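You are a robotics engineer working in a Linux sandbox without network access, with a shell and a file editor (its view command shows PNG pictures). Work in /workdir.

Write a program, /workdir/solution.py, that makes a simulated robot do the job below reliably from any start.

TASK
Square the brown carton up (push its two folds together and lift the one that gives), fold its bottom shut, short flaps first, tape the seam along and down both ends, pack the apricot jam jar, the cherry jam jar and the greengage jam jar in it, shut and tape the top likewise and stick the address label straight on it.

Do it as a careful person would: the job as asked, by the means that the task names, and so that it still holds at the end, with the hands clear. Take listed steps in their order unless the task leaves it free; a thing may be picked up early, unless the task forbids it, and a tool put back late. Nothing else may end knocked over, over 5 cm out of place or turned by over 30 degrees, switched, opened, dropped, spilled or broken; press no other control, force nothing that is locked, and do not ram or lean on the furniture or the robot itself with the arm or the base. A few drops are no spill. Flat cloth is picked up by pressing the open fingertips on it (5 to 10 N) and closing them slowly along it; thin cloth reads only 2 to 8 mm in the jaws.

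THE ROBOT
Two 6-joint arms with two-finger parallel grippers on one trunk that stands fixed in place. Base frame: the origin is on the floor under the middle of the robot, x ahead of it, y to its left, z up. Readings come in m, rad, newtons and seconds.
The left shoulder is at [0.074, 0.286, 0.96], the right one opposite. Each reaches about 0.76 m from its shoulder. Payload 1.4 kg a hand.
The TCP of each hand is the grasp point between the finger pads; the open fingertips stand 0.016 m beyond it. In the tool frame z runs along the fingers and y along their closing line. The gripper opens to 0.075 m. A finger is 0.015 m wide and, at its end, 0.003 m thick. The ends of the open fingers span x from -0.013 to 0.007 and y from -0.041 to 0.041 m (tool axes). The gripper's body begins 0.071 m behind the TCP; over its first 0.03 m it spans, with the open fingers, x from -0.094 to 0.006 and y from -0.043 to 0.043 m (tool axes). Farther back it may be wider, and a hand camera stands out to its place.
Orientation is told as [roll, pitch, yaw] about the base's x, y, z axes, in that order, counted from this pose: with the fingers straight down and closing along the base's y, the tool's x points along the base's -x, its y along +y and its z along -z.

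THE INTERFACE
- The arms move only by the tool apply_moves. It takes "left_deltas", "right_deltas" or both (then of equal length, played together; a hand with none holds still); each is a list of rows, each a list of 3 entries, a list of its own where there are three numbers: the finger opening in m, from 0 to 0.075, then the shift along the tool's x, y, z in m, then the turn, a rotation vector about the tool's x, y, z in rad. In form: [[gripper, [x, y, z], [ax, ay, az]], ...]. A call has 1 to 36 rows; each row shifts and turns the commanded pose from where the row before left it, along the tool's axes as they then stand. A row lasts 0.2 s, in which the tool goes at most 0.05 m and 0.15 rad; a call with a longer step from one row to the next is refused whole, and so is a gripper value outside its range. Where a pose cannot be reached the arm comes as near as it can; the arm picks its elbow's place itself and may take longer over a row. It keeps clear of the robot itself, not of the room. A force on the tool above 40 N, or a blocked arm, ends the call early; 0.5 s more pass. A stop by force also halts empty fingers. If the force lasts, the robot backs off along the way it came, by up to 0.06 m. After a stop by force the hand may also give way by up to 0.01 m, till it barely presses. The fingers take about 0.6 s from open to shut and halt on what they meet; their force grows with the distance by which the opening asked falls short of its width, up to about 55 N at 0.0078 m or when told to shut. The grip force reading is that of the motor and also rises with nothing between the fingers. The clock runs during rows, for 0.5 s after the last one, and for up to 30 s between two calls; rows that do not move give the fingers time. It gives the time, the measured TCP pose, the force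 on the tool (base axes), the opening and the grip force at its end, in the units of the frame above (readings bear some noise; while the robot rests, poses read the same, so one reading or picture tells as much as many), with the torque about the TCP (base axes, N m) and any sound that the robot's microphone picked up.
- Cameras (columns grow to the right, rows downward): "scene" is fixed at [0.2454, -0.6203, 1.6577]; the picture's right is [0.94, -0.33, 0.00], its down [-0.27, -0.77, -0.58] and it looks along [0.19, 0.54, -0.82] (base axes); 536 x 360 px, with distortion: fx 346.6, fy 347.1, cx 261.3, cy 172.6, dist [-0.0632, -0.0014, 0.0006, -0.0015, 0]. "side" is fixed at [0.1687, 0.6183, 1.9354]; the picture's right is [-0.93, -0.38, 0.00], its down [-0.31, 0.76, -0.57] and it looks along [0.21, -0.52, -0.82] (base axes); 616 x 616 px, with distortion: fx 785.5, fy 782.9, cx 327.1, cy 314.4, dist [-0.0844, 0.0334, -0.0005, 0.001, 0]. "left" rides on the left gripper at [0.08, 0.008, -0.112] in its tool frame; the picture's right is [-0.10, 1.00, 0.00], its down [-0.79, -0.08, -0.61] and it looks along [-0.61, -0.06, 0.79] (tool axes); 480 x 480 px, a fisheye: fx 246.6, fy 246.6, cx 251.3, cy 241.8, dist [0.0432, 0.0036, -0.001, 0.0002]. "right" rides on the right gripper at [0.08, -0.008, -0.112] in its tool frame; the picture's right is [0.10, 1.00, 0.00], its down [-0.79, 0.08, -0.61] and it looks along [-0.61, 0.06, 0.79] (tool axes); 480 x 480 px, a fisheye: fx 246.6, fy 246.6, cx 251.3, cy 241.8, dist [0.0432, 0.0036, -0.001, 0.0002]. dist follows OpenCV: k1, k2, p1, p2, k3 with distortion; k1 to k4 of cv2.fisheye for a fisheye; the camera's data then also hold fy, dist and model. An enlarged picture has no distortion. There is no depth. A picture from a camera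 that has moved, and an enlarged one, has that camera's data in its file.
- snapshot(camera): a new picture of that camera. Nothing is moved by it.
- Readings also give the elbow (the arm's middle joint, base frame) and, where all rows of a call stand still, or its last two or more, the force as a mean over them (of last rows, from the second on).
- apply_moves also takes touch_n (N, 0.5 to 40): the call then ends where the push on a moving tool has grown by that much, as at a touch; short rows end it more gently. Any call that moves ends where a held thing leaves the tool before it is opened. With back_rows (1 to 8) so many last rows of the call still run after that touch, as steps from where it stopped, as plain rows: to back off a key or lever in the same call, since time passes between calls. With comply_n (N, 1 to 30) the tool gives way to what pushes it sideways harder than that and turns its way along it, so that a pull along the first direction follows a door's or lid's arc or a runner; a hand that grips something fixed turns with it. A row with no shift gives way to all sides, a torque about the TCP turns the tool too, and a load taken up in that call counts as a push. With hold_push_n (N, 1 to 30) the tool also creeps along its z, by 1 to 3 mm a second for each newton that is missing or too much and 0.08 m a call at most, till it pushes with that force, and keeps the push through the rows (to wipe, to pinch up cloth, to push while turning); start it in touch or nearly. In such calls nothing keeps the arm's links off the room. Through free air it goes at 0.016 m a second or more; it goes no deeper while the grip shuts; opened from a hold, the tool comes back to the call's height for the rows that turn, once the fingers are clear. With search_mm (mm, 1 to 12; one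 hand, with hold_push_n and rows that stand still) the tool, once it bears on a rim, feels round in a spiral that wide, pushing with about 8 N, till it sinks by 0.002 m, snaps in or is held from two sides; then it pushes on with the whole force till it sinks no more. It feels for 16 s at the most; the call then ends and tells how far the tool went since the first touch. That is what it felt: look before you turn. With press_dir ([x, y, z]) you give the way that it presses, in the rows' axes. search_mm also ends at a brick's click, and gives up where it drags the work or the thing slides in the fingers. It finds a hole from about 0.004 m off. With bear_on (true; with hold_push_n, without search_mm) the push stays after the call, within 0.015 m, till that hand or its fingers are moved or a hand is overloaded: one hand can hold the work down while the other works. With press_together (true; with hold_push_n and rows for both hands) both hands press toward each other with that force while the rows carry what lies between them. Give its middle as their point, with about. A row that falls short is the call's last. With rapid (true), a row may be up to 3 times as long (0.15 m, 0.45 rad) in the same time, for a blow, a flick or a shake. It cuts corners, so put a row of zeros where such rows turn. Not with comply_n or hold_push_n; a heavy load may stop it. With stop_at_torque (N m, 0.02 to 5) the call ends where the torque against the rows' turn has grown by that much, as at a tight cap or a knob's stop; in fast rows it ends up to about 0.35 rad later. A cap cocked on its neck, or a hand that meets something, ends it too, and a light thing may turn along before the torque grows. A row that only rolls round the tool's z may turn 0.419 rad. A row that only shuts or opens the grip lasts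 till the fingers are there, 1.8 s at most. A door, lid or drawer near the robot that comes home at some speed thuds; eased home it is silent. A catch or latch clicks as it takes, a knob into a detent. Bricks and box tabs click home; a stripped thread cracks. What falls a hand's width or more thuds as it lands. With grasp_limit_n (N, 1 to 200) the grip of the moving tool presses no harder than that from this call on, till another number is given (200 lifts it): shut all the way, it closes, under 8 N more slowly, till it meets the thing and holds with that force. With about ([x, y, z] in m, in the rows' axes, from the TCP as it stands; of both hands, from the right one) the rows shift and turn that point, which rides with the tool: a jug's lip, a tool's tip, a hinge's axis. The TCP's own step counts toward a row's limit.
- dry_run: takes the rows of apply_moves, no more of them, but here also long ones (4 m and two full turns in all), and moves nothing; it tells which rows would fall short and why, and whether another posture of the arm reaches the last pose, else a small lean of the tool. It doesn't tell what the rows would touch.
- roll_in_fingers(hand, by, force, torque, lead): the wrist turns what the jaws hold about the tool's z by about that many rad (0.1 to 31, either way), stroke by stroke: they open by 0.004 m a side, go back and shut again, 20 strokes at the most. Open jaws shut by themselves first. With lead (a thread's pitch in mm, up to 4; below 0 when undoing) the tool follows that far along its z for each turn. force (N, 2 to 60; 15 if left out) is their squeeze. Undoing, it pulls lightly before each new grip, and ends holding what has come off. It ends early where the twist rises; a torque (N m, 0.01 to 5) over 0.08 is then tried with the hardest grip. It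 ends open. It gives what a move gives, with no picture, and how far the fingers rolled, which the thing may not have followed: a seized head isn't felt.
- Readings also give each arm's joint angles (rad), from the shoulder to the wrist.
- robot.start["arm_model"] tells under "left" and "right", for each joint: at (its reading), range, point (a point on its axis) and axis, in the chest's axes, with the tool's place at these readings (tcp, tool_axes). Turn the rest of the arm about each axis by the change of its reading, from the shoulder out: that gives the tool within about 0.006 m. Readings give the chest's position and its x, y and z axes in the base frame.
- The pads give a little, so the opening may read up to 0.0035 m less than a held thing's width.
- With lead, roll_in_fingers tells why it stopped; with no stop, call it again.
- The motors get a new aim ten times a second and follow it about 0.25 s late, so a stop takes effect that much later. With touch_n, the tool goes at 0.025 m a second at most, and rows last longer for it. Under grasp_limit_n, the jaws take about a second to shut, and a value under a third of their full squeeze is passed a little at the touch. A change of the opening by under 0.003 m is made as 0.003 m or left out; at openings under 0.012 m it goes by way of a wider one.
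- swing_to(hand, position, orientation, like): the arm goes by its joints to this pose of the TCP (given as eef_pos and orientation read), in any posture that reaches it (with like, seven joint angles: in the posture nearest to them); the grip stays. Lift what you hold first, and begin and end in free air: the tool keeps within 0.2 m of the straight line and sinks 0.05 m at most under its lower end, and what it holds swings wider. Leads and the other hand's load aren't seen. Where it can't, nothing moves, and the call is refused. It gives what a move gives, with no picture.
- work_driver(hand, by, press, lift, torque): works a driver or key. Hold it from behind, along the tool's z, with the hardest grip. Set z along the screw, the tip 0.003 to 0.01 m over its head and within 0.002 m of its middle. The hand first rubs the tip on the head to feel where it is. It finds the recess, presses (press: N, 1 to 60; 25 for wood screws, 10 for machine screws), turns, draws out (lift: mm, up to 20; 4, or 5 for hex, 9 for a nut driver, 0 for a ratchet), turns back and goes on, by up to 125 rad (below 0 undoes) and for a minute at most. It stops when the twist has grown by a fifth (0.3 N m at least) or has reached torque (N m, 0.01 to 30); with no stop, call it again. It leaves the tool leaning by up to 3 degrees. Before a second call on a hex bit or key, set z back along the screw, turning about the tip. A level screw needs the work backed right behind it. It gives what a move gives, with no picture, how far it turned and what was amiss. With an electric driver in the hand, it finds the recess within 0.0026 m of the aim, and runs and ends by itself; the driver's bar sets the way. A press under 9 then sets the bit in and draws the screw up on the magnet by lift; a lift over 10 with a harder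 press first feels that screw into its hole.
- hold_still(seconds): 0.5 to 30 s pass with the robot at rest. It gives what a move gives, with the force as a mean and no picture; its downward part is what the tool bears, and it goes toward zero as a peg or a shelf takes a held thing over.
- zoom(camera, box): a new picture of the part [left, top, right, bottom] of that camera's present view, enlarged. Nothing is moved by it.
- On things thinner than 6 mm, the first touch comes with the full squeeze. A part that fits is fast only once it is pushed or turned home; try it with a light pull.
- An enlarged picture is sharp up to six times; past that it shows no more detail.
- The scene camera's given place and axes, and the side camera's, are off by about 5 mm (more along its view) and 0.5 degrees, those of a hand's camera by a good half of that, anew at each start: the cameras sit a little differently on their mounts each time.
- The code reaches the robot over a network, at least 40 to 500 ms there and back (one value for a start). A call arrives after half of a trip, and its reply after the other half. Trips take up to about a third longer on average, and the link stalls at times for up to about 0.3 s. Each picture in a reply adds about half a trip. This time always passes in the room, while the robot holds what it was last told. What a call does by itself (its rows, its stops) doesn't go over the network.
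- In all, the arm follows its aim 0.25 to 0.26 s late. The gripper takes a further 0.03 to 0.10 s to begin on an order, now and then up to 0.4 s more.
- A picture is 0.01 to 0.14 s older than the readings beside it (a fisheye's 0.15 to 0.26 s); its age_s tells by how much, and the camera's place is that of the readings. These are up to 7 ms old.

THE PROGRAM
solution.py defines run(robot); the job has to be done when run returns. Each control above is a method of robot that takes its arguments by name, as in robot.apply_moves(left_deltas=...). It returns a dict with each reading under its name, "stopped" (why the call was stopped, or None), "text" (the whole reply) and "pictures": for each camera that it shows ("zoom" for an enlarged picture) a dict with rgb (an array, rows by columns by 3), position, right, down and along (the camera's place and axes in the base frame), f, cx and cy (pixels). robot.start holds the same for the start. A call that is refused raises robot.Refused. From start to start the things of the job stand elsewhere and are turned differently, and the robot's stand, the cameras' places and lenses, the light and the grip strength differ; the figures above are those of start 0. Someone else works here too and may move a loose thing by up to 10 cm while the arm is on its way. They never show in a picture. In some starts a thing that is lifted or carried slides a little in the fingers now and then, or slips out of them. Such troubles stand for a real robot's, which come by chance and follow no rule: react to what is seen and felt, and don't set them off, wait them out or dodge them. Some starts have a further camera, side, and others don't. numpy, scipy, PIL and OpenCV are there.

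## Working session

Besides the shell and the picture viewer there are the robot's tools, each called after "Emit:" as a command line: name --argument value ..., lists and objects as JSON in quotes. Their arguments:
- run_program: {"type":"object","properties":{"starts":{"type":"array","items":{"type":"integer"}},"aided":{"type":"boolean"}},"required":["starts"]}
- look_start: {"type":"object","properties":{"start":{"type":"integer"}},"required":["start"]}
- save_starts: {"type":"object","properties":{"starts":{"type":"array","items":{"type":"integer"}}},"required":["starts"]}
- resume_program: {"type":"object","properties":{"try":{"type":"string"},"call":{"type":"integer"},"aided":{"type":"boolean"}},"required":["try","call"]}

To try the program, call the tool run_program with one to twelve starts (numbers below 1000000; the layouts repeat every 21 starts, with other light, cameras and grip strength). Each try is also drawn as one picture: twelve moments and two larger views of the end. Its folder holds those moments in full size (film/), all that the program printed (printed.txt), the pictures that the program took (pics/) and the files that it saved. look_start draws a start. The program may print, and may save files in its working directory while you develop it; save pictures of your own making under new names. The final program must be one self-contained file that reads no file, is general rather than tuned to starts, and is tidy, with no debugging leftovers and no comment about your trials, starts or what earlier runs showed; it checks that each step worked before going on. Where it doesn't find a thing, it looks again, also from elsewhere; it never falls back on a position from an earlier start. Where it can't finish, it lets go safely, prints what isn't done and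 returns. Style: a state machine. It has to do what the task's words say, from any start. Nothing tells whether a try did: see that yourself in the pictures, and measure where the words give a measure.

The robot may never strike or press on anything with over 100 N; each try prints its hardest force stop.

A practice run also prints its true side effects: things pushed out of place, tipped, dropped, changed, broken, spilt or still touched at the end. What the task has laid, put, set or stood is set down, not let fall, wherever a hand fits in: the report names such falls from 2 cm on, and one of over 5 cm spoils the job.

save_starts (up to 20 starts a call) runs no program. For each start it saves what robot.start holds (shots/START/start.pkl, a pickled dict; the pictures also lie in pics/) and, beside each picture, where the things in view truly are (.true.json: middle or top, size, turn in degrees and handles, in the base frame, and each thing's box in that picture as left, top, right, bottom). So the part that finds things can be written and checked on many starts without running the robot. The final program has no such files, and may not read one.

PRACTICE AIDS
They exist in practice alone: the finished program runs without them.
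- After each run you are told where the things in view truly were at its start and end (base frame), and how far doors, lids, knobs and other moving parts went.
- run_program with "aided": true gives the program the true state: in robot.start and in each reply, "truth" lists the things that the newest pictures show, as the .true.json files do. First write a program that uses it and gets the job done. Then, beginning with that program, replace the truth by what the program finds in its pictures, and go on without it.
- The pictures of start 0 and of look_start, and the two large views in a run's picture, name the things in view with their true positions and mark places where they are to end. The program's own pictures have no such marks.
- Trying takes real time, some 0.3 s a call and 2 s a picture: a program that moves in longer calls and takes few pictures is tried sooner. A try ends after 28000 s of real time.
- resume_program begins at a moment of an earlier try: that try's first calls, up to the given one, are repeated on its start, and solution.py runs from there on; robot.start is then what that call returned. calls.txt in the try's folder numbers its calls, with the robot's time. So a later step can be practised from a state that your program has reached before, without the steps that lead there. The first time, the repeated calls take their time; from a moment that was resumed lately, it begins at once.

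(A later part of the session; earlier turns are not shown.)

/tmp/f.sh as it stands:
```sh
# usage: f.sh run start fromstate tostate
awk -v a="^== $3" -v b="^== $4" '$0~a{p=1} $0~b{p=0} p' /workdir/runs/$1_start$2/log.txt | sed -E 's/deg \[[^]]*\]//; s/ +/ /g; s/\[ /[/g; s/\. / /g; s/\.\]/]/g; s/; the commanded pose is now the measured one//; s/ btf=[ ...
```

```bash
cd /workdir; cat dev/motion.py; cat dev/dog.py
```

```text
HANDS = ('left', 'right')
DEAD_BAND = vec(.007, .021, .017, .018, .017, .014)
SAG = vec(0, 0, .003, 0, 0, 0)
STIFFNESS = vec(80, 80, 80, 10, 10, 10)
MOST_LEAD = .095
TIP = vec(-.003, 0, .016)
NONE = np.zeros(3)


class Aim:
    """Where a point of the tool is to be, how the tool is turned, and the force it is to exert there."""
    def __init__(self, p, R, grip=None, force=NONE, point=NONE, by_joints=False):
        self.p, self.R, self.grip = np.array(p, float), R, grip
        self.force, self.point, self.by_joints = np.array(force, float), np.array(point, float), by_joints

    @property
    def tcp(self):
        return self.p - self.R @ self.point

    def at(self, point):
        return self.tcp + self.R @ point

    def but(self, shift=NONE, **changes):
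        fields = dict(p=self.p, R=self.R, grip=self.grip, force=self.force, point=self.point)
        if 'point' in changes:
            fields['p'] = self.at(changes['point'])
        fields.update(changes)
        fields['p'] = fields['p'] + shift
        return Aim(**fields)

    def toward(self, other, t, hand):
        force = self.force + (other.force - self.force) * t
        grip = self.grip if other.grip is None else other.grip
        if other.by_joints:
            q0, q1 = ik(hand, self.tcp, self.R)[0], ik(hand, other.tcp, other.R)[0]
            p, R, _ = fk(hand, q0 + (q1 - q0) * t)
            return Aim(p + R @ other.point, R, grip, force, other.point)
        p0 = self.at(other.point)
        return Aim(p0 + (other.p - p0) * t, self.R @ rotv(logr(self.R.T @ other.R) * t), grip, force, other.point)


class Arm:
    """Turns aims into commands that make up for the joints' friction and softness."""
    def __init__(self, hand, reading):
        self.hand = hand
        self.read(reading)
        self.aim = Aim(self.p, self.R, min(self.width, .075))
        self.sent = self.raw
        self.q_aim = self.q
        self.lag, self.trim = np.zeros(6), np.zeros(6)
        self.load, self.astray = None, False

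    def read(self, reading):
        self.raw = vec(*reading[self.hand + '_eef_pos']), from_rpy(reading[self.hand + '_orientation'])
        self.force, self.width = vec(*reading[self.hand + '_contact_force']), reading[self.hand + '_grip_width']
        self.q = ik(self.hand, *self.raw)[0] + ZEROS[self.hand]
        self.p, self.R, _ = fk(self.hand, self.q)

    def set_zeros(self, zeros):
        ZEROS[self.hand] = zeros
        self.p, self.R, _ = fk(self.hand, self.q)
        self.aim = Aim(*fk(self.hand, self.q_aim)[:2], self.aim.grip)

    def at(self, point):
        return self.p + self.R @ point

    def miss(self):
        return self.at(self.aim.point) - self.aim.p

    def command(self, aim):
        q = ik(self.hand, aim.tcp, aim.R)[0]
        self.lag = np.clip(self.lag + (q - self.q_aim) / .003, -1, 1)
        self.aim, self.q_aim = aim, q
        torque = np.zeros(6)
        if aim.force.any():
            torque += twists(self.hand, q, aim.p)[:3].T @ aim.force
        if self.load is not None:
            weight, centre = self.load
            torque += twists(self.hand, q, aim.at(centre))[:3].T @ (Z * weight)
        lead = DEAD_BAND * self.lag - SAG + self.trim + torque / STIFFNESS
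        lead *= min(1, MOST_LEAD / (norm(fk(self.hand, q + lead)[0] - aim.tcp) + 1e-6))
        return fk(self.hand, np.clip(q + lead, SEND_LO, SEND_HI) - ZEROS[self.hand])[:2]

    def row_to(self, pose, grip):
        (p0, R0), self.sent = self.sent, pose
        return [float(np.clip(grip, 0, .075)), (R0.T @ (pose[0] - p0)).tolist(), logr(R0.T @ pose[1]).tolist()]

    def rebase(self):
        """After a stop the command is the measured pose."""
        self.sent = self.raw
        self.aim, self.q_aim = Aim(self.p, self.R, self.aim.grip), self.q


SEND_LO, SEND_HI = LO + vec(.01, .01, .3, .008, .01, .01), HI - .008


class Body:
    """Both arms."""
    def __init__(self, robot):
        self.robot = robot
        self.arms = {hand: Arm(hand, robot.start) for hand in HANDS}
        self.left, self.right = self.arms['left'], self.arms['right']
        self.heard = ''

    def call(self, name, **args):
        reply = getattr(self.robot, name)(**args)
        self.heard += ''.join(line for line in reply['text'].split('\n') if line.startswith('heard'))
        if 'left_eef_pos' in reply:
            for arm in self.arms.values():
                arm.read(reply)
        return reply

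    def move(self, speed=.18, rest=0, options=None, **ways):
        """Plays lists of aims, both hands in step; tells why the robot stopped, if it did.
        A stop for something that left the fingers is passed over: the steps check their grips themselves."""
        ways = {hand: [way] if isinstance(way, Aim) else list(way) for hand, way in ways.items() if way is not None}
        self.heard = ''
        for _ in range(3):
            standing = {hand: [arm.aim] for hand, arm in self.arms.items()}
            stopped, reached = self.play(ways, speed, rest, options or {})
            if 'left the tool' not in (stopped or ''):
                break
            ways = {**standing, **{hand: way[min(reached, len(way) - 1):] for hand, way in ways.items()}}
        return stopped

    def knots(self, ways, speed):
        """Each hand's aims from the present one on, and how far along the path each lies."""
        knots, marks = {hand: [self.arms[hand].aim] for hand in ways}, [0.]
        for k in range(max(len(way) for way in ways.values())):
            length = 1e-4
            for hand, way in ways.items():
                a, goal = knots[hand][-1], way[min(k, len(way) - 1)]
                b = goal.but(grip=a.grip if goal.grip is None else goal.grip, by_joints=goal.by_joints)
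                knots[hand].append(b)
                middle = a.toward(b, .5, hand)
                length = max(length, norm(middle.tcp - a.tcp) + norm(b.tcp - middle.tcp), norm(logr(a.R.T @ b.R)) / 3.3,
                             norm(b.force - a.force) / 300, .02 * speed if b.grip != a.grip else 0)
            marks.append(marks[-1] + length)
        return knots, marks

    def play(self, ways, speed, rest, options):
        """Turns the aims into rows and sends them; gives the reason of a stop and the number of the aim at hand."""
        knots, marks = self.knots(ways, speed)
        count = max(1, math.ceil(marks[-1] / (.2 * speed) + .7))
        pace = np.minimum(1, .55 * np.minimum(np.arange(1, count + 1), np.arange(count, 0, -1) * .8))
        poses, grips, numbers = {hand: [self.arms[hand].sent] for hand in ways}, {hand: [] for hand in ways}, []
        for s in list(np.cumsum(pace) / pace.sum() * marks[-1]) + [marks[-1]] * rest:
            k = min(int(np.searchsorted(marks, s - 1e-9)), len(marks) - 1) - 1
            t = min(1., (s - marks[k]) / (marks[k + 1] - marks[k]))
            aims = {hand: knots[hand][k].toward(knots[hand][k + 1], t, hand) for hand in ways}
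            ends = {hand: (poses[hand][-1], self.arms[hand].command(aims[hand])) for hand in ways}
            parts = max(1, *(math.ceil(max(norm(p1 - p0) / .0495, norm(logr(R0.T @ R1)) / .149)) for (p0, R0), (p1, R1) in ends.values()))
            numbers += [k] * parts
            for hand, ((p0, R0), (p1, R1)) in ends.items():
                poses[hand] += [(p0 + (p1 - p0) * i / parts, R0 @ rotv(logr(R0.T @ R1) * i / parts)) for i in range(1, parts + 1)]
                grips[hand] += [aims[hand].grip] * parts
        size = math.ceil(len(numbers) / math.ceil(len(numbers) / 36))
        for first in range(0, len(numbers), size):
            rows = {hand + '_deltas': [self.arms[hand].row_to(pose, grip) for pose, grip in
                                       zip(poses[hand][first + 1:first + size + 1], grips[hand][first:])] for hand in ways}
            reply = self.call('apply_moves', **rows, **options)
            if reply['stopped']:
                for arm in self.arms.values():
                    arm.rebase()
                row = re.search(r'row (\d+)', reply['stopped'])
                return reply['stopped'], numbers[first + (int(row[1]) - 1 if row else 0)]
            for hand, told in re.findall(r'(left|right) hand out of reach(.*)', reply['text']):
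                arm, short = self.arms[hand], re.search(rf'row {len(rows[hand + "_deltas"])}: [^;]*; short by ([\d.]+) m', told)
                if short and float(short[1]) > .015:
                    arm.rebase()
                    arm.astray = True
                    return 'out of reach', numbers[first]
                arm.astray = arm.astray or bool(short)
        return None, len(marks)

    def swing(self, hand, aim):
        """Goes by the joints through free air; this also puts the command on a known pose."""
        arm = self.arms[hand]
        arm.trim = np.zeros(6)
        p, R = arm.command(aim.but(grip=arm.aim.grip))
        self.call('swing_to', hand=hand, position=p.tolist(), orientation=to_rpy(R).tolist())
        arm.sent, arm.astray = (p, R), False

    def settle(self, *hands, tries=2, within=.002):
        """Trims the commands until the hands, in free air, read as aimed."""
        for _ in range(tries):
            off = [self.arms[hand] for hand in hands
                   if norm(self.arms[hand].at(self.arms[hand].aim.point) - self.arms[hand].aim.p) > within
                   or norm(logr(self.arms[hand].R.T @ self.arms[hand].aim.R)) > 6 * within]
            if not off:
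                return
            for arm in off:
                error = arm.q_aim - arm.q
                big = np.abs(error) > .003
                turned = big & (error * arm.lag < 0)
                arm.trim += np.where(big & (turned | (np.abs(arm.lag) > .9)), .8 * error, 0)
                arm.lag = np.where(big, np.sign(error), arm.lag)
            self.move(rest=1, **{arm.hand: arm.aim for arm in off})


_run = run
def run(robot):
    import os, time, signal, threading, traceback
    def bark(*a):
        print('WATCHDOG', flush=True); traceback.print_stack(); raise SystemExit(1)
    try:
        signal.signal(signal.SIGALRM, bark); signal.alarm(DOGTIME)
    except Exception as e:
        print('no alarm', e)
    t = threading.Timer(DOGTIME + 30, lambda: os._exit(3)); t.daemon = True; t.start()
    t0 = time.time()
    import sys, types
    if __name__ not in sys.modules or not hasattr(sys.modules[__name__], "Arm"):
        m = sys.modules.get(Arm.__module__) or sys.modules.setdefault(Arm.__module__, types.ModuleType(Arm.__module__))
        m.__dict__.update({k: v for k, v in globals().items() if isinstance(v, type) and v.__module__ == Arm.__module__})
    try:
        _run(robot)
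    finally:
        t.cancel(); print('wall %.0f s' % (time.time() - t0))
```

```bash
cd /workdir; for s in 0 2; do echo "#### $s"; /tmp/f.sh 094 $s pack zzz | awk '/^== crease/{p=1} p' | head -95; done
```

```text
#### 0
== crease call 309 t=566.3
lean 0.4
shut r p [0.35 0.057 0.891] err [-1 2 2] F [-1.4 -1.2 4.8] w 0.0026 m 0.76
 bbf=90 fbf=90 ftf=-0 lbf=90 ltf=-1 rbf=90 rtf=-0 rw=89 [0.436, -0.006, 0.748] 149.0 tilt 90
52 r p [0.388 0.033 0.871] err [1 0 3] F [-3.3 -1.3 2.9] w 0.0026 m 0.24
 bbf=90 fbf=90 ftf=-0 lbf=90 ltf=-1 lw=89 rbf=90 rtf=50 rw=89 None None tilt 90
30 r p [0.374 0.042 0.884] err [-0 2 3] F [2.7 0.9 1.8] w 0.0026 m 0.51
 bbf=90 fbf=90 ftf=-0 lbf=90 ltf=-1 lw=89 rbf=90 rtf=30 rw=89 None None tilt 90
 see [324] carton rss 0.025 score 0.41 (0.441 -0.005) yaw -32.4 skew -0.02 [24, 0, 0, 0] | err 7 3 yaw 0.6 skew -0.04 true 24 -1 0 -0
== crease call 324 t=588.7
lean 0.4
shut r p [0.53 -0.061 0.891] err [-2 -1 2] F [-1.1 -1.5 5.1] w 0.0026 m 0.19
 fbf=90 ftf=-0 lbf=90 ltf=-0 lw=89 rbf=90 rtf=24 rw=89 [0.435, -0.008, 0.748] 147.0 tilt 90
52 r p [0.491 -0.038 0.869] err [-4 -0 1] F [-4 -1.1 6 ] w 0.0026 m 0.87
 fbf=90 ftf=-0 lbf=90 ltf=51 lw=89 rbf=90 rtf=24 rw=89 [0.435, -0.006, 0.748] 146.0 tilt 90
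30 r p [0.509 -0.046 0.883] err [0 -0 2] F [-1.4 -1.2 1.3] w 0.0026 m 0.83
 fbf=90 ftf=-0 lbf=90 ltf=31 lw=89 rbf=90 rtf=24 rw=89 [0.439, -0.005, 0.748] 146.0 tilt 90
 see [339] carton rss 0.025 score 0.33 (0.445 -0.002) yaw -33.3 skew -0.03 [24, 24, 0, 0] | err 7 2 yaw 0.7 skew -0.05 true 24 24 0 -0
== crease call 339 t=611.4
== fold_short call 339 t=611.4
touch l p [0.357 0.014 0.875] err [-1 1 -2] F [-2.3 1.6 0.8] w 0.0 m 0.39
touch r p [0.502 -0.05 0.884] err [-1 -5 -9] F [3.9 0.5 0.5] w 0.0751 m 0.25
 fbf=90 ftf=-0 lbf=90 ltf=33 lw=89 rbf=90 rtf=32 rw=89 [0.439, -0.005, 0.748] 146.0 tilt 90
55 l p [0.367 0.005 0.862] err [-2 0 -2] F [-2.8 1.8 4.7] w 0.0 m 0.40
55 r p [0.492 -0.042 0.874] err [2 -7 -6] F [3.9 -0.7 2.4] w 0.0751 m 0.33
 fbf=90 ftf=-0 lbf=90 ltf=49 lw=89 rbf=90 rtf=56 rw=89 [0.439, -0.005, 0.748] 146.0 tilt 90
75 l p [0.373 -0.001 0.846] err [-2 -1 -3] F [-1.1 2.1 4.2] w 0.0 m 0.41
75 r p [0.489 -0.041 0.869] err [3 -8 -5] F [4.8 -0.4 2.5] w 0.0751 m 0.36
 fbf=90 ftf=-0 lbf=90 ltf=54 lw=89 rbf=90 rtf=79 rw=89 [0.439, -0.005, 0.748] 146.0 tilt 90
94 l p [0.375 -0.003 0.83 ] err [-2 -2 -3] F [0.1 -0.2 4.5] w 0.0 m 0.40
94 r p [0.486 -0.039 0.865] err [4 -9 -0] F [4 -0.3 3.7] w 0.0751 m 0.39
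 bbf=90 fbf=90 ftf=-0 ltf=59 lw=89 rbf=90 rtf=98 rw=89 [0.439, -0.005, 0.748] 146.0 tilt 90
96 l p [0.375 -0.003 0.83 ] err [-2 -3 -1] F [0.6 0.5 4.7] w 0.0 m 0.40
96 r p [0.48 -0.035 0.846] err [3 -9 -2] F [3.3 -0.6 3.2] w 0.0751 m 0.46
 fbf=90 ftf=-0 lbf=90 ltf=80 lw=89 rbf=90 rtf=98 rw=89 [0.439, -0.005, 0.748] 146.0 tilt 90
in l p [0.375 -0.003 0.83 ] err [-2 -3 -1] F [0.9 0.3 3.4] w 0.0 m 0.40
in r p [0.476 -0.031 0.828] err [7 -10 -1] F [1.5 -0.1 3.4] w 0.0751 m 0.53
 bbf=90 fbf=90 ftf=-0 ltf=98 lw=89 rbf=90 rtf=98 rw=89 [0.439, -0.005, 0.748] 146.0 tilt 90
held l p [0.329 0.027 0.899] err [2 -6 9] F [1.6 -0.6 -0.9] w 0.0 m 0.20
held r p [0.476 -0.031 0.827] err [6 -10 -2] F [2.1 -1.2 5.3] w 0.0751 m 0.53
 bbf=90 fbf=90 ftf=-0 lbf=90 ltf=98 lw=89 rtf=98 rw=89 [0.439, -0.005, 0.748] 146.0 tilt 90
== fold_left call 349 t=629.0
 see [353] carton lss 0.025 score 0.30 (0.448 -0.005) yaw -33.3 skew -0.04 [98, 98, 0, 0] | err 10 -1 yaw 0.7 skew -0.06 true 98 99 0 -0
shut l p [0.422 0.103 0.878] err [-1 0 -4] F [-3.4 2 1.2] w 0.0026 m 0.51
 bbf=90 fbf=90 ftf=-0 lbf=90 ltf=100 lw=89 rbf=90 rtf=99 rw=89 None None tilt 90
36 l p [0.408 0.085 0.87 ] err [-0 3 -4] F [-0.1 3 9.2] w 0.0029 m 0.48
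 bbf=90 fbf=90 ftf=-0 lbf=90 ltf=100 lw=89 rbf=90 rtf=91 rw=89 None None tilt 90
72 l p [0.399 0.07 0.851] err [-1 2 -1] F [-3.4 2 9.7] w 0.0029 m 0.13
 bbf=90 fbf=90 ftf=-9 lbf=90 ltf=88 lw=89 rbf=90 rtf=89 rw=89 None None tilt 90
flat r p [0.468 0.009 0.839] err [-4 -5 -1] F [3.3 -0.5 14.5] w 0.0748 m 0.20
 bbf=90 fbf=90 ftf=-1 lbf=90 ltf=90 lw=89 rbf=90 rtf=90 rw=89 None None tilt 90
== fold_right call 365 t=657.4
 see [369] carton lss 0.025 score 0.33 (0.445 -0.007) yaw -31.3 skew -0.00 [90, 90, 90, 0] | err 7 -1 yaw 0.7 skew -0.02 true 90 90 90 -1
shut l p [0.339 -0.033 0.881] err [0 0 -1] F [-3.3 3.6 1.8] w 0.0026 m 0.28
 fbf=90 ftf=-1 lbf=90 ltf=90 lw=89 rbf=90 rtf=90 rw=89 None None tilt 90
36 l p [0.352 -0.011 0.871] err [-1 0 -2] F [-2.3 1.1 6.6] w 0.0026 m 0.34
 fbf=90 ftf=35 lbf=90 ltf=90 lw=89 rbf=90 rtf=90 rw=89 None None tilt 90
72 l p [0.36 0.003 0.849] err [-1 0 -2] F [-3.4 2.3 5 ] w 0.0026 m 0.08
 fbf=90 ftf=72 lbf=90 ltf=90 lw=89 rbf=90 rtf=90 rw=89 None None tilt 90
 let go fbf=90 ftf=38 lbf=90 ltf=87 lw=89 rbf=90 rtf=88 rw=89 None None tilt 90
== fetch_gun call 379 t=684.5
 see [383] tape gun r 0.025 score 0.84 (0.663 -0.280) yaw -98.1 |
shut r p [0.668 -0.282 0.774] err [5 -3 9] F [-3.5 -0.5 2.9] w 0.0217 m 0.11
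== aim_gun call 388 t=699.7
 see [392] carton l 0.025 score 0.54 (0.446 -0.007) yaw -30.9 skew -0.02 [88, 88, 52, 39] | err 9 -0 yaw 1.1 skew -0.04 true 88 87 52 38
roller 0.36 -0.004 [-7 -10 0]
== shut_flaps call 394 t=708.1
hold l p [0.366 0.028 0.836] err [-11 -1 -4] F [-1.9 -2.7 21.5] w 0.0548 m 0.89
 fbf=90 ftf=90 lbf=90 ltf=90 lw=89 rtf=90 rw=89 None None tilt 90
== tape_far_end call 399 t=716.6
roll 0.121 -0.068 -10 1 0 at [118 1 -75] true [114 -10 -76] F [4 1 -5] 
roll 0.117 -0.058 -10 6 0 at [112 1 -65] true [113 -10 -66] F [8 1 -5] rip
roll 0.117 -0.040 -10 7 0 at [111 4 -48] true [112 -4 -49] F [6 -1 -6] rip, snap, rip
roll 0.117 -0.016 -10 6 0 at [111 5 -26] true [113 -6 -28] F [6 -0 -6] rip
roll 0.117 -0.006 -5 3.2 0 at [113 5 -14] true [114 -4 -15] F [6 2 -4] rip
roll 0.117 0.000 -5 3.2 0 at [113 4 -11] true [114 -6 -12] F [3 -1 -6] 
roll 0.117 0.006 -5 3.2 0 at [113 3 -7] true [113 -7 -8] F [4 0 -5] 
roll 0.117 0.012 -5 3.2 0 at [112 4 2] true [111 -6 1] F [2 -1 -5] 
roll 0.117 0.018 -5 3.2 0 at [101 6 12] true [98 -4 11] F [1 -1 -4] 
roll 0.117 0.024 -5 3.2 0 at [82 0 13] true [78 -9 12] F [0 0 -4] 
roll 0.102 0.024 0 2 2 at [68 2 12] true [64 -8 11] F [2 2 -2] 
roll 0.095 0.012 0 0 9 at [75 6 8] true [67 -3 12] F [0 -1 7] snap, rip
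== tape_seam call 411 t=732.0
roll 0.078 0.012 0 1.2 9 at [74 7 9] true [67 -4 12] F [2 1 5] 
roll 0.055 0.012 0 1.2 9 at [68 8 9] true [62 -2 11] F [2 0 5] rip
roll 0.027 0.012 0 1.2 9 at [33 5 10] true [27 -5 11] F [3 1 3] rip
steady l p [0.456 0.048 0.838] err [-6 1 -2] F [-0.2 4.1 18.5] w 0.051 m 0.56
 fbf=90 ftf=90 lbf=90 ltf=90 lw=89 rtf=90 rw=89 None None tilt 90
roll -0.015 0.012 16 1.2 9 at [-19 3 10] true [-25 -7 12] F [1 1 4] rip
roll -0.050 0.012 36 1.2 9 at [-50 7 11] true [-52 -2 12] F [0 1 5] rip, rip
roll -0.072 0.012 54 1.2 9 at [-70 6 10] true [-70 -4 10] F [1 1 6] rip
roll -0.090 0.012 54 1.2 7 at [-90 3 11] true [-88 -6 12] F [2 -0 2] rip
== tape_near_end call 420 t=751.7
roll -0.102 0.015 54 2 3 at [-108 6 12] true [-107 -2 12] F [1 -2 -1] rip
roll -0.109 0.015 54 2 3 at [-128 -0 -5] true [-130 -9 -8] F [1 -1 -2] 
#### 2
== crease call 320 t=571.1
lean 0.45
shut r p [0.385 0.062 0.888] err [2 3 -1] F [-1.7 -2.1 4.1] w 0.0025 m 0.70
 bbf=90 fbf=90 ftf=-0 lbf=90 ltf=-1 lw=87 rbf=90 rtf=0 rw=87 None None tilt 90
52 r p [0.425 0.037 0.869] err [5 1 0] F [-0.8 0.8 3.5] w 0.0025 m 0.15
 bbf=90 fbf=90 ftf=-0 lbf=90 ltf=-1 lw=87 rbf=90 rtf=49 rw=87 None None tilt 90
30 r p [0.411 0.048 0.881] err [4 3 -0] F [2.1 0.4 1.7] w 0.0025 m 0.42
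 bbf=90 fbf=90 ftf=-0 lbf=90 ltf=-1 lw=87 rbf=90 rtf=30 rw=87 None None tilt 90
 see [335] carton rss 0.025 score 0.34 (0.470 -0.008) yaw -35.4 skew -0.05 [24, 0, 0, 0] | err 6 -1 yaw -0.4 skew -0.10 true 23 -1 0 -0
== crease call 335 t=593.6
lean 0.45
shut r p [0.561 -0.064 0.891] err [0 2 2] F [-0.4 -1.7 4.5] w 0.0025 m 0.10
 fbf=90 ftf=-0 lbf=90 ltf=0 lw=87 rbf=90 rtf=23 rw=87 None None tilt 90
52 r p [0.52 -0.037 0.869] err [-5 3 1] F [-3.1 -1.3 5.3] w 0.0025 m 0.88
 fbf=90 ftf=-0 lbf=90 ltf=51 lw=88 rbf=90 rtf=23 rw=88 None None tilt 90
30 r p [0.541 -0.039 0.883] err [1 -1 2] F [-1.7 -0.7 1.1] w 0.0025 m 0.74
 fbf=90 ftf=-0 lbf=90 ltf=30 lw=88 rbf=90 rtf=23 rw=88 None None tilt 90
 see [353] carton rss 0.025 score 0.34 (0.472 0.003) yaw -32.7 skew -0.07 [24, 24, 0, 0] | err 6 2 yaw 0.3 skew -0.12 true 23 24 0 -0
== crease call 353 t=619.5
== fold_short call 353 t=619.5
touch l p [0.383 0.016 0.877] err [-3 -1 -1] F [-2.3 0.8 0.9] w 0.0 m 0.44
touch r p [0.53 -0.04 0.888] err [-1 1 -4] F [3 0.5 0.5] w 0.075 m 0.10
 fbf=90 ftf=-0 lbf=90 ltf=35 lw=88 rbf=90 rtf=32 rw=88 None None tilt 90
55 l p [0.394 0.008 0.864] err [-3 -1 -1] F [-2.1 2.5 4.9] w 0.0 m 0.44
55 r p [0.519 -0.034 0.878] err [1 -4 -1] F [4.5 0.1 2.9] w 0.075 m 0.13
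 fbf=90 ftf=-0 lbf=90 ltf=49 lw=88 rbf=90 rtf=54 rw=88 None None tilt 90
75 l p [0.399 0.005 0.849] err [-4 -0 0] F [-1.6 1.3 5 ] w 0.0 m 0.45
75 r p [0.513 -0.03 0.869] err [-2 -3 -5] F [2.9 0.5 3.4] w 0.075 m 0.16
 fbf=90 ftf=-0 lbf=90 ltf=59 lw=88 rbf=90 rtf=75 rw=88 None None tilt 90
94 l p [0.4 0.004 0.831] err [-5 0 -1] F [0.6 1.1 3.7] w 0.0 m 0.45
94 r p [0.508 -0.028 0.858] err [-2 -3 -7] F [3.9 1.7 2.9] w 0.075 m 0.20
 fbf=90 ftf=-0 lbf=90 ltf=69 lw=88 rbf=90 rtf=98 rw=88 None None tilt 90
96 l p [0.401 0.003 0.831] err [-4 -0 0] F [-0.7 0.3 3.8] w 0.0 m 0.45
96 r p [0.504 -0.025 0.842] err [-1 -4 -6] F [3.3 1.4 2.6] w 0.075 m 0.27
 fbf=90 ftf=-0 lbf=90 ltf=84 lw=88 rbf=90 rtf=98 rw=88 None None tilt 90
in l p [0.401 0.003 0.831] err [-4 -0 0] F [-0.7 0.6 4 ] w 0.0 m 0.45
in r p [0.504 -0.025 0.826] err [1 -5 -2] F [1.1 -0.1 3 ] w 0.075 m 0.32
 fbf=90 ftf=-0 lbf=90 ltf=97 lw=88 rbf=90 rtf=98 rw=88 None None tilt 90
held l p [0.354 0.034 0.897] err [-1 -2 7] F [0.4 -0.5 -1.8] w 0.0 m 0.26
held r p [0.503 -0.025 0.825] err [1 -5 -4] F [2 -0.4 5.8] w 0.075 m 0.32
 fbf=90 ftf=-0 lbf=90 ltf=98 lw=88 rbf=90 rtf=98 rw=88 None None tilt 90
== fold_left call 363 t=637.0
 see [367] carton lss 0.025 score 0.30 (0.474 -0.001) yaw -32.1 skew -0.03 [98, 96, -1, 0] | err 8 -2 yaw 0.9 skew -0.07 true 99 98 0 -0
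shut l p [0.448 0.105 0.882] err [0 -2 0] F [-2.2 1.1 0.4] w 0.0025 m 0.59
 bbf=90 ftf=-0 lbf=90 ltf=99 lw=88 rbf=90 rtf=99 rw=88 None None tilt 90
36 l p [0.433 0.084 0.874] err [-1 -0 0] F [-0.6 1.8 6.1] w 0.0027 m 0.55
 bbf=90 ftf=-0 lbf=90 ltf=100 lw=88 rbf=90 rtf=100 rw=88 None None tilt 90
72 l p [0.422 0.069 0.855] err [-3 -2 4] F [-5.2 4 9.4] w 0.0029 m 0.16
 bbf=90 ftf=-14 lbf=90 ltf=87 lw=87 rbf=90 rtf=89 rw=87 None None tilt 89
flat r p [0.49 0.015 0.837] err [-8 -3 -3] F [-4.7 -2.5 9.6] w 0.0748 m 0.11
 bbf=90 ftf=-3 lbf=90 ltf=90 lw=87 rbf=90 rtf=90 rw=87 None None tilt 90
== fold_right call 379 t=665.2
 see [383] carton lss 0.025 score 0.30 (0.469 -0.007) yaw -28.6 skew -0.03 [90, 90, 90, -2] | err 6 -4 yaw 1.4 skew -0.08 true 90 90 90 -3
!! [387] None ['left hand out of reach, : row 1 (row 1: the arm would meet the other arm; short by 0.008 m and 0.017 rad)']
shut l p [0.336 -0.025 0.908] err [-30 16 26] F [-1.5 1.4 -0.6] w 0.0 m 0.43
 bbf=90 ftf=-3 lbf=90 ltf=90 lw=87 rtf=90 rw=87 None None tilt 90
== fold_right call 390 t=677.6
 see [394] carton lss 0.025 score 0.35 (0.471 -0.006) yaw -28.8 skew -0.04 [90, 90, 90, -3] | err 8 -2 yaw 1.2 skew -0.08 true 90 90 90 -3
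!! [398] None ['left hand out of reach, : row 2 (row 2: the arm would meet the other arm; short by 0.013 m and 0.0 rad)']
shut l p [0.343 -0.025 0.903] err [-25 14 21] F [-3.2 2 0.6] w 0.0022 m 0.45
 bbf=90 ftf=-4 lbf=90 ltf=90 lw=87 rtf=90 rw=87 None None tilt 90
36 l p [0.354 0.017 0.895] err [-27 32 21] F [4.8 -5.1 2.4] w 0.0024 m 0.53
 bbf=90 ftf=27 lbf=90 ltf=90 lw=88 rtf=90 rw=88 None None tilt 90
72 l p [0.366 0.044 0.87 ] err [-23 45 19] F [5.2 -4.9 1.4] w 0.0022 m 0.14
 bbf=90 ftf=60 lbf=90 ltf=90 lw=88 rtf=90 rw=88 None None tilt 90
!! [402] stopped in row 4 (left hand): the held thing left the tool []
 let go bbf=90 ftf=31 lbf=90 ltf=88 lw=88 rtf=89 rw=88 None None tilt 90
== fetch_gun call 406 t=706.1
 see [410] tape gun r 0.025 score 0.85 (0.677 -0.199) yaw -80.7 |
shut r p [0.681 -0.202 0.769] err [4 -3 4] F [-4.5 0.1 1 ] w 0.0221 m 0.11
== aim_gun call 415 t=721.4
 see [419] carton l 0.025 score 0.39 (0.471 -0.000) yaw -29.1 skew -0.02 [88, 88, 52, 27] | err 5 -2 yaw 0.9 skew -0.06 true 89 88 53 24
roller 0.37 -0.015 [-8 -15 4]
== shut_flaps call 421 t=729.8
hold l p [0.393 0.042 0.833] err [-7 10 -7] F [-0.1 -0.1 21.5] w 0.0539 m 0.99
 bbf=90 ftf=12 lbf=90 ltf=90 lw=88 rtf=90 rw=88 None None tilt 90
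== tape_far_end call 426 t=738.1
roll 0.121 -0.068 -10 1 0 at [122 13 -87] true [115 -3 -83] F [2 2 -6] 
roll 0.117 -0.058 -10 6 0 at [116 15 -74] true [114 -1 -70] F [8 2 -5] rip
roll 0.117 -0.040 -10 7 0 at [116 15 -60] true [115 -2 -56] F [7 -0 -5] rip
roll 0.117 -0.016 -10 6 0 at [116 16 -35] true [116 -1 -31] F [6 0 -6] 
roll 0.117 -0.006 -5 3.2 0 at [118 17 -20] true [114 2 -16] F [6 2 -5] 
roll 0.117 0.000 -5 3.2 0 at [118 17 -17] true [116 1 -14] F [3 1 -5] 
roll 0.117 0.006 -5 3.2 0 at [118 17 -6] true [116 3 -3] F [3 -0 -4] 
roll 0.117 0.012 -5 3.2 0 at [107 14 5] true [102 -2 8] F [1 -0 -3] 
roll 0.117 0.018 -5 3.2 0 at [96 10 8] true [91 -5 12] F [0 -0 -4] 
roll 0.102 0.018 0 2 2 at [75 15 7] true [68 -1 12] F [2 2 -2] 
roll 0.095 0.012 0 0 9 at [78 15 5] true [69 1 12] F [0 0 5] 
== tape_seam call 437 t=752.6
roll 0.078 0.012 0 1.2 9 at [77 15 5] true [69 2 11] F [1 1 6] 
roll 0.055 0.012 0 1.2 9 at [66 18 5] true [58 2 12] F [3 2 5] 
roll 0.090 0.012 0 0 2 at [92 25 6] true [80 12 11] F [-3 -3 -3] 
roll 0.090 0.012 0 0 2 at [91 26 7] true [81 12 11] F [1 1 -3] 
roll 0.078 0.012 0 1.2 9 at [83 25 5] true [75 10 12] F [3 1 4] 
roll 0.055 0.012 0 1.2 9 at [56 25 5] true [50 9 12] F [2 2 5] 
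```

```bash
cd /workdir; cat dev/dbg.py | sed -n 1,178p | cut -c1-220
```

```text
import pickle, json, base64, sys, time
from PIL import Image
np.set_printoptions(precision=4, suppress=True, linewidth=170)
STATE = None; MOCK = False; BODY = None; FROM = None; UNTIL = None; QUIET = True; SUBST = False
import builtins
def print(*a, **k):
    with open('log.txt', 'a') as f: builtins.print(*a, **k, file=f)
    if a and str(a[0]).startswith(('TROUBLE', 'wall', 'WATCH', 'Not done', 'END')): builtins.print(*a, **k)
def describe(thing):
    if thing is None: return 'none'
    if isinstance(thing, list): return ' '.join(describe(t) for t in thing)
    out = '(%.3f %.3f)' % tuple(thing.centre[:2])
    if hasattr(thing, 'yaw'): out += ' yaw %.1f' % deg(thing.yaw)
    if hasattr(thing, 'hue'): out += ' hue %.0f' % thing.hue
    if hasattr(thing, 'angles'): out += ' skew %.2f %s' % (thing.skew, np.round(thing.angles).astype(int).tolist())
    return out
def logged(kind):
    def locate(pictures, guess, reach, **options):
        if MOCK: return BODY.mock_locate(kind, pictures, guess, reach)
        t = time.time(); score, thing = kind.locate(pictures, guess, reach, **options)
        print(f'  see [{BODY.n}] {kind.name[4:]} {"".join(p["camera"][0] for p in pictures)} {reach} score {score:.2f}', describe(thing), '|', BODY.error(kind.name, thing, guess, options)[0], '%.1fs' % (time.time() - t))
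        return score, thing
    return kind._replace(locate=locate)
FLAT, BOX, TIPPED, GUN, JARS, JAR, LABEL = map(logged, (FLAT, BOX, TIPPED, GUN, JARS, JAR, LABEL))
class Dev(Job):
    n = 0; T = {}; TT = {}; fresh = {}; was = None; state = 'survey'; gone = ()
    def call(self, name, **args):
        r = Job.call(self, name, **args); self.n += 1; self.last = r
        if r.get('clock') is not None: self.clock = r['clock']
        if r.get('truth'): self.T = {t['name'].replace('brown carton ', ''): t for t in r['truth']}; self.TT = {**self.TT, **self.T}
        if name == 'snapshot': self.fresh = {**(self.fresh if self.was == name else {}), **self.T}
        self.was = name
        odd = [l for l in r['text'].split('\n') if not l.startswith(('stop', 'clock', 'left_', 'right_', 'chest', 'left joints', 'right joints', 'picture', 'zoom', 'heard' if QUIET else 'zoom'))]
        if name != 'snapshot' and (odd or r['stopped']): print(f'!! [{self.n}]', r['stopped'], [o[:200] for o in odd])
        if name != 'snapshot' and 'thud' in r['text']: print(f'!! [{self.n}] thud')
        return r
    def move(self, *a, **k):
        why = Job.move(self, *a, **k)
        if MOCK: self.heard = 'heard: snap, rip'
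        return why
    def rolled_to(self):
        p = Job.rolled_to(self)
        if MOCK and self.state == 'tape_far_end' and p[2] > .015: p[0] -= .012
        if MOCK and self.state == 'tape_near_end' and p[0] < -.112: p[2] -= .02
        return p
    def mark(self, tag=''):
        d = {k: v for k, v in self.__dict__.items() if k not in ('robot', 'last')}; d['zeros'] = ZEROS
        pickle.dump(d, open(f'state_{self.n}.pkl', 'wb')); print(f'== {tag} call {self.n} t={self.clock}')
    def show(self, tag, *hs):
        for h in hs or HANDS:
            a = self.arms[h]
            print(f'{tag} {h[0]} p', np.round(a.at(a.aim.point), 3), 'err', np.round((a.at(a.aim.point) - a.aim.p) * 1e3), 'deg', np.round(np.degrees(logr(a.R @ a.aim.R.T)), 1), 'F', a.force, 'w', a.width, 'm %.2f' % mar
    def angles(self, tag=''):
        c = self.T.get('brown carton', {}); i = self.T.get('inside', {})
        if self.T: print('  ', tag, ' '.join(f"{''.join(w[0] for w in k.split())}={t['now']:.0f}" for k, t in sorted(self.T.items()) if 'now' in t), i.get('top'), i.get('yaw'), 'tilt', c.get('tilt'))
    def jar_log(self):
        for k, t in self.T.items():
            if k.startswith(JAR_NAMES[self.packed]): print('  ', k, np.round(self.box.Q.T @ (t['centre'] - self.box.centre) * 1e3), 'tilt', t['tilt'])
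    def label_log(self):
        t = self.T.get('address label')
        if t: print('   label', np.round(self.box.Q.T @ (t['centre'] - self.box.at(0, 0)) * 1e3), 'yaw', round((t['yaw'] - deg(self.box.yaw)) % 180 - 90, 1), 'tilt', t['tilt'])
    def depth(self):
        t = self.T.get('back bottom flap'); u = self.T.get('back wall'); v = self.T.get('back top flap')
        if MOCK or not t or not (u or v): return
        c = vec(*t['centre']); d = unit(c - vec(*(u or v)['centre'])); e = vec(*t['axis']); e = e * np.sign(e @ self.right.R[:, 0])
        p = self.right.at(self.right.aim.point) - c
        print('   in flap: s %.3f depth %.3f off %.3f' % (.255 + p @ e, .0375 - p @ d, p @ np.cross(d, e)))
    def world(self):
        T = self.T0; out = []; st = self.state
        for k in ('label feeder', 'jam board', 'apricot jam jar', 'cherry jam jar', 'greengage jam jar'):
            if k in T and not any(k.startswith(n) for n in JAR_NAMES[:self.packed + (st == 'pack')]): out.append((k, vec(*T[k]['centre']), rz(rad(T[k]['yaw'])), vec(*T[k]['size']) / 2))
        out.append(('~table', vec(.9, 0, .7), np.eye(3), vec(.62, 1, .04)))
        if st not in ('survey', 'pry', 'square', 'stand', 'turn_over', 'tip_over'):
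            b = self.box; H = b.seam
            if st != 'pack': out.append(('~carton', b.centre + Z * H / 2, b.Q, vec(.109, .079, H / 2)))
            if st in ('crease', 'fold_short'):
                for t in (-1, 1): out.append((f'long{t}', b.centre + Z * (H + .037) + b.w * t * .077, b.Q, vec(.104, .002, .037)))
            if st in ('fetch_gun', 'aim_gun'): out.append(('roof', b.centre + Z * (H + .03), b.Q, vec(.104, .035, .03)))
            if st == 'pack':
                for t in (-1, 1): out.append((f'short{t}', b.centre + Z * (H + .07) / 2 + b.e * t * .107, b.Q, vec(.002, .075, (H + .07) / 2)))
                for t in (-1, 1): out.append((f'long{t}', b.centre + Z * (H + .075) / 2 + b.w * t * .077, b.Q, vec(.105, .002, (H + .075) / 2)))
        return out
    def calibrate(self):
        if MOCK: globals()['calibration'] = lambda p: ({h: np.zeros(6) for h in HANDS}, self.mounts, {h: 999 for h in HANDS}); globals()['locate_tape'] = lambda *a: (1, 0)
        return Job.calibrate(self)
    def picture(self, camera):
        if MOCK:
            c = self.__dict__.setdefault('cache', {})
            if camera not in c: c[camera] = Job.picture(self, camera)
            R = type(self.robot); R.t += .3; self.shots = getattr(self, 'shots', 0) + 1
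            return c[camera]
        p = Job.picture(self, camera); q = {k: v for k, v in p.items() if k != 'edges'}
        Image.fromarray(p['rgb']).save(f'q{self.n:03d}_{self.state}_{camera}.jpg', quality=90)
        pickle.dump((q, self.last.get('truth'), {h: (a.p, a.R, a.width) for h, a in self.arms.items()}, self.TT), open(f'q{self.n:03d}_{self.state}_{camera}.pkl', 'wb'))
        return p
    def mock_locate(self, kind, pictures, guess, reach):
        T, name, caller = self.T0, kind.name, sys._getframe(2).f_code.co_name
        if name == 'the tape gun' and self.state == 'survey': return 1, Pose(locate_gun(self.look('scene', 'side'), guess, .12)[1].centre, -math.pi / 2)
        if name == 'the three jars': return 1, [Jar(vec(*T[k + ' jam jar']['centre'][:2], JAR_TOP), 0) for k in JAR_NAMES]
        if name == 'the label' and caller == 'fetch_label': return 0, guess
        if self.state == 'survey': self.fresh = T; return 1, self.truly(name, guess)
        if name == 'the carton on its end': return 2 * (self.state == 'tip_over'), guess
        return 1, guess
    def truly(self, name, guess):
        T = self.fresh
        if name == 'the flat carton' and 'inside' in T:
            i = T['inside']; yaw = rad(i['yaw'] + 90); return Flat(vec(*i['top']) + rz(yaw) @ vec(.042, .105 - .18, 0), yaw)
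        if name == 'the label' and 'address label' in T:
            t = T['address label']; return Pose(vec(*t['centre']), (rad(t['yaw'] + 90) - guess.yaw + math.pi / 2) % math.pi + guess.yaw - math.pi / 2)
        if name == 'the next jar' and self.packed < 3 and JAR_NAMES[self.packed] + ' jam jar' in T:
            return Jar(vec(*T[JAR_NAMES[self.packed] + ' jam jar']['centre'][:2], guess.centre[2]), guess.hue)
        if name == 'the carton on its end' and 'inside' in T and ('brown carton' in T or 'back wall' in T):
            i = vec(*T['inside']['top']); n = i - (T.get('brown carton') or T['back wall'])['centre']
            n = unit(vec(n[0], n[1], 0)); yaw = math.atan2(n[1], n[0]) - np.sign(n @ self.spot.w) * math.atan2(.076, .042)
            return Box(i - rz(yaw) @ X * .078, yaw, 2 * LONG)
        if name == 'the carton' and ('brown carton' in T or 'back wall' in T or 'inside' in T):
            A = {**self.TT, **T}; f = T.get('brown carton'); th = rad(A.get('left wall', A.get('right wall', {})).get('now', 90)); top = guess.seam < .15
            y0 = rad((f or T.get('back wall') or T['inside'])['yaw']); yaw = (y0 - WORK_YAW + math.pi / 2) % math.pi + WORK_YAW - math.pi / 2
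            if 'left wall' in T and 'right wall' in T: c = (vec(*T['left wall']['centre']) + T['right wall']['centre']) / 2
            elif 'back wall' in T and f: c = (vec(*f['centre']) + T['back wall']['centre']) / 2
            elif 'inside' in T: c = vec(*T['inside']['top']) + rz(y0) @ X * .077 * math.cos(th)
            else:
                c = vec(*(f or T['back wall'])['centre']); w = rz(yaw) @ Y; c = c + w * .077 * np.sign((guess.centre - c) @ w)
            names = ['right top flap', 'left top flap', 'back top flap', 'front top flap'] if top else ['left bottom flap', 'right bottom flap', 'back bottom flap', 'front bottom flap']
            return Box(c, yaw, guess.seam, math.cos(th), [T[n]['now'] if n in T else np.nan for n in names])
    def error(self, name, thing, guess, options):
        true = self.truly(name, guess) if self.fresh else None
        if true is None or thing is None: return '', False, true
        d = (thing.centre - true.centre)[:2] * 1e3; text = 'err %.0f %.0f' % tuple(d); bad = norm(d) > 22
        if hasattr(thing, 'yaw'): a = deg(thing.yaw - true.yaw); text += ' yaw %.1f' % a; bad |= abs(a) > 7
        if name == 'the carton':
            text += ' skew %.2f true ' % (thing.skew - true.skew) + ' '.join('%.0f' % a for a in true.angles)
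            bad |= any(play and abs(a - b) > 16 and min(a, b) < 78 for a, b, play in zip(thing.angles, true.angles, options.get('plays', UPRIGHT)))
            true = true.but(angles=[a if np.isnan(b) else b for a, b in zip(thing.angles, true.angles)])
        return text + ' BAD' * bool(bad), bad, true
    def checked(self, kind, thing, guess, options):
        if MOCK or not SUBST: return thing
        text, bad, true = self.error(kind.name, thing, guess, options)
        if bad: print('SUBST', kind.name, self.state, text); return true
        return thing
    def find(self, kind, guess, *hands, **options): return self.checked(kind, Job.find(self, kind, guess, *hands, **options), guess, options)
    def search(self, kind, guess, hand, pictures, reach=WIDELY, **options):
        thing = Job.search(self, kind, guess, hand, pictures, reach, **options)
        return thing if self.state == 'survey' else self.checked(kind, thing, guess, options)
    def roller_truly(self):
        t = self.T.get('red tape gun')
        if not t or MOCK: return None
        c, h = vec(*t['centre']), vec(*t['handles'][0]); R = self.right.R
        a = unit(c - h); b = unit(R[:, 1] - a * (a @ R[:, 1])); k = math.atan2(17, 93)
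        u, v = a * math.cos(k) + b * math.sin(k), b * math.cos(k) - a * math.sin(k)
        return c + u * .1415 + v * .0503
    def true_roller(self):
        p = self.roller_truly()
        return None if p is None else np.round(self.box.Q.T @ (p - self.box.at(0, 0)) * 1e3)
    def roller_error(self):
        p = self.roller_truly()
        return None if p is None else np.round(self.box.Q.T @ (p - self.right.at(ROLLER)) * 1e3)
def run(robot):
    global BODY
    b = BODY = Dev(robot); b.last = robot.start; b.clock = 0
    if STATE:
        import io
        class U(pickle.Unpickler):
            def find_class(s, m, n): return globals()[n] if n in globals() and not m.startswith('numpy') else super().find_class(m, n)
        b.__dict__.update(U(io.BytesIO(base64.b64decode(STATE))).load()); ZEROS.update(b.zeros)
    else:
        b.T = b.T0 = b.TT = {t['name'].replace('brown carton ', ''): t for t in robot.start.get('truth', [])}
    b.state = FROM or b.state; trail = []
    for _ in range(120):
        if b.state in (None, UNTIL): break
        try:
            trail.append(b.state); b.state = getattr(b, b.state)()
        except (Trouble, robot.Refused) as e:
            print('TROUBLE', b.state, b.n, e); b.look(*b.fixed); b.let_go(); break
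        b.mark(b.state)
    counts = {k: v + 1 for k, v in b.attempts.items() if v and not (k.startswith('crease') and v == 1)}
    print('END', trail[-1], 't=%s' % b.clock, 'retries', counts, 'undone', len(b.undone), b.undone[:2])
```

```bash
cd /workdir; for s in 0 2 4 5 7 8 9 10 12 15 16 18; do echo "#### $s"; awk '/^== /{st=$2} /^!!/{print st, $0}' runs/094_start$s/log.txt | sed -E 's/; the commanded pose is now the measured one//; s/approached as far as the arm can//; s/\(the readings are from after the stop\)//' | cut -c1-200 | head -9; done
```

```text
#### 0
pack !! [257] None ['the right forearm leant on something, up to 5 N']
pack !! [258] None ['the right forearm leant on something, up to 5 N']
stick !! [473] stopped in row 7 (right hand): the force on the tool passed its limit at 40 N  []
#### 2
fold_right !! [387] None ['left hand out of reach, : row 1 (row 1: the arm would meet the other arm; short by 0.008 m and 0.017 rad)']
fold_right !! [398] None ['left hand out of reach, : row 2 (row 2: the arm would meet the other arm; short by 0.013 m and 0.0 rad)']
fold_right !! [402] stopped in row 4 (left hand): the held thing left the tool []
#### 4
fold_right !! [120] None ['left hand out of reach, : row 1 (row 1: the arm would meet the other arm; short by 0.013 m and 0.035 rad)']
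fold_right !! [122] None ['left hand out of reach, : row 2 (row 2: the arm would meet the other arm; short by 0.01 m and 0.0 rad)']
tape_far_end !! [153] stopped in row 4 (right hand): the arm was blocked []
back_off !! [156] stopped in row 2 (right hand): the arm was blocked []
aim_gun !! [162] stopped in row 1 (right hand): the arm was blocked []
aim_gun !! [170] stopped in row 1 (right hand): the arm was blocked []
shut_flaps !! [173] stopped in row 2 (right hand): the arm was blocked []
tape_far_end !! [182] stopped in row 2 (right hand): the arm was blocked []
tape_far_end !! [183] stopped in row 8 (right hand): the arm was blocked []
#### 5
tape_near_end !! [193] None ['the left forearm leant on something, up to 7 N']
shut_flaps !! [411] stopped in row 11 (left hand): the force on the tool passed its limit at 40 N  []
#### 7
fold_right !! [124] None ['left hand out of reach, : row 3 (row 3: the arm would meet the other arm; short by 0.009 m and 0.0 rad)']
tape_far_end !! [158] stopped in row 2 (right hand): the arm was blocked []
tape_far_end !! [159] stopped in row 9 (right hand): the arm was blocked []
tape_near_end !! [188] stopped in row 8 (right hand): the arm was blocked []
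back_off !! [508] stopped in row 5 (right hand): the arm was blocked []
back_off !! [534] stopped in row 6 (right hand): the arm was blocked []
back_off !! [560] stopped in row 6 (right hand): the arm was blocked []
#### 8
tape_near_end !! [224] None ['the left forearm leant on something, up to 6 N']
tape_near_end !! [458] None ['the left upper arm leant on something, up to 8 N']
tape_near_end !! [459] None ['the left upper arm leant on something, up to 12 N']
tape_near_end !! [460] None ['the left upper arm leant on something, up to 14 N']
tape_near_end !! [461] None ['the left upper arm leant on something, up to 15 N']
tape_near_end !! [462] None ['the left upper arm leant on something, up to 15 N']
back_off !! [463] None ['right hand out of reach, : row 5 (row 5: the arm would meet the other arm; short by 0.014 m and 0.0 rad)', 'the left upper arm leant on something, up to 14 N']
#### 9
turn_over !! [222] None ["left hand out of reach, : row 13 (row 13: the arm would meet the robot's body; short by 0.012 m and 0.035 rad)"]
turn_over !! [223] None ["left hand out of reach, : row 1 (row 1: the arm would meet the robot's body; short by 0.005 m and 0.07 rad)"]
turn_over !! [224] None ["left hand out of reach, : row 1 (row 1: the arm would meet the robot's body; short by 0.03 m and 0.122 rad)"]
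turn_over !! [225] None ["left hand out of reach, : row 1 (row 1: the arm would meet the robot's body; short by 0.015 m and 0.017 rad)"]
turn_over !! [236] None ["left hand out of reach, : row 4 (row 4: the arm would meet the robot's body; short by 0.013 m and 0.052 rad)"]
turn_over !! [237] None ["left hand out of reach, : row 1 (row 1: the arm would meet the robot's body; short by 0.035 m and 0.122 rad)"]
#### 10
fetch_gun !! [180] None ['right hand out of reach, : row 1 (row 1: the arm is stretched; short by 0.0 m and 0.052 rad)']
#### 12
#### 15
fold_right !! [372] None ['left hand out of reach, : row 4 (row 4: the arm would meet the other arm; short by 0.007 m and 0.0 rad)']
#### 16
fold_right !! [123] None ['left hand out of reach, : row 3 (row 3: the arm would meet the other arm; short by 0.014 m and 0.0 rad)']
aim_gun !! [141] stopped in row 2 (right hand): the arm was blocked []
shut_flaps !! [147] stopped in row 2 (right hand): the arm was blocked []
tape_near_end !! [182] stopped in row 8 (right hand): the arm was blocked []
tape_near_end !! [183] stopped in row 8 (right hand): the arm was blocked []
fold_right !! [372] None ['left hand out of reach, : row 2 (row 2: the arm would meet the other arm; short by 0.007 m and 0.0 rad)']
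fold_right !! [374] stopped in row 11 (left hand): the held thing left the tool []
fold_right !! [385] None ['left hand out of reach, : row 2 (row 2: the arm would meet the other arm; short by 0.011 m and 0.0 rad)']
fold_right !! [396] None ['left hand out of reach, : row 1 (row 1: the arm would meet the other arm; short by 0.009 m and 0.035 rad)']
#### 18
```

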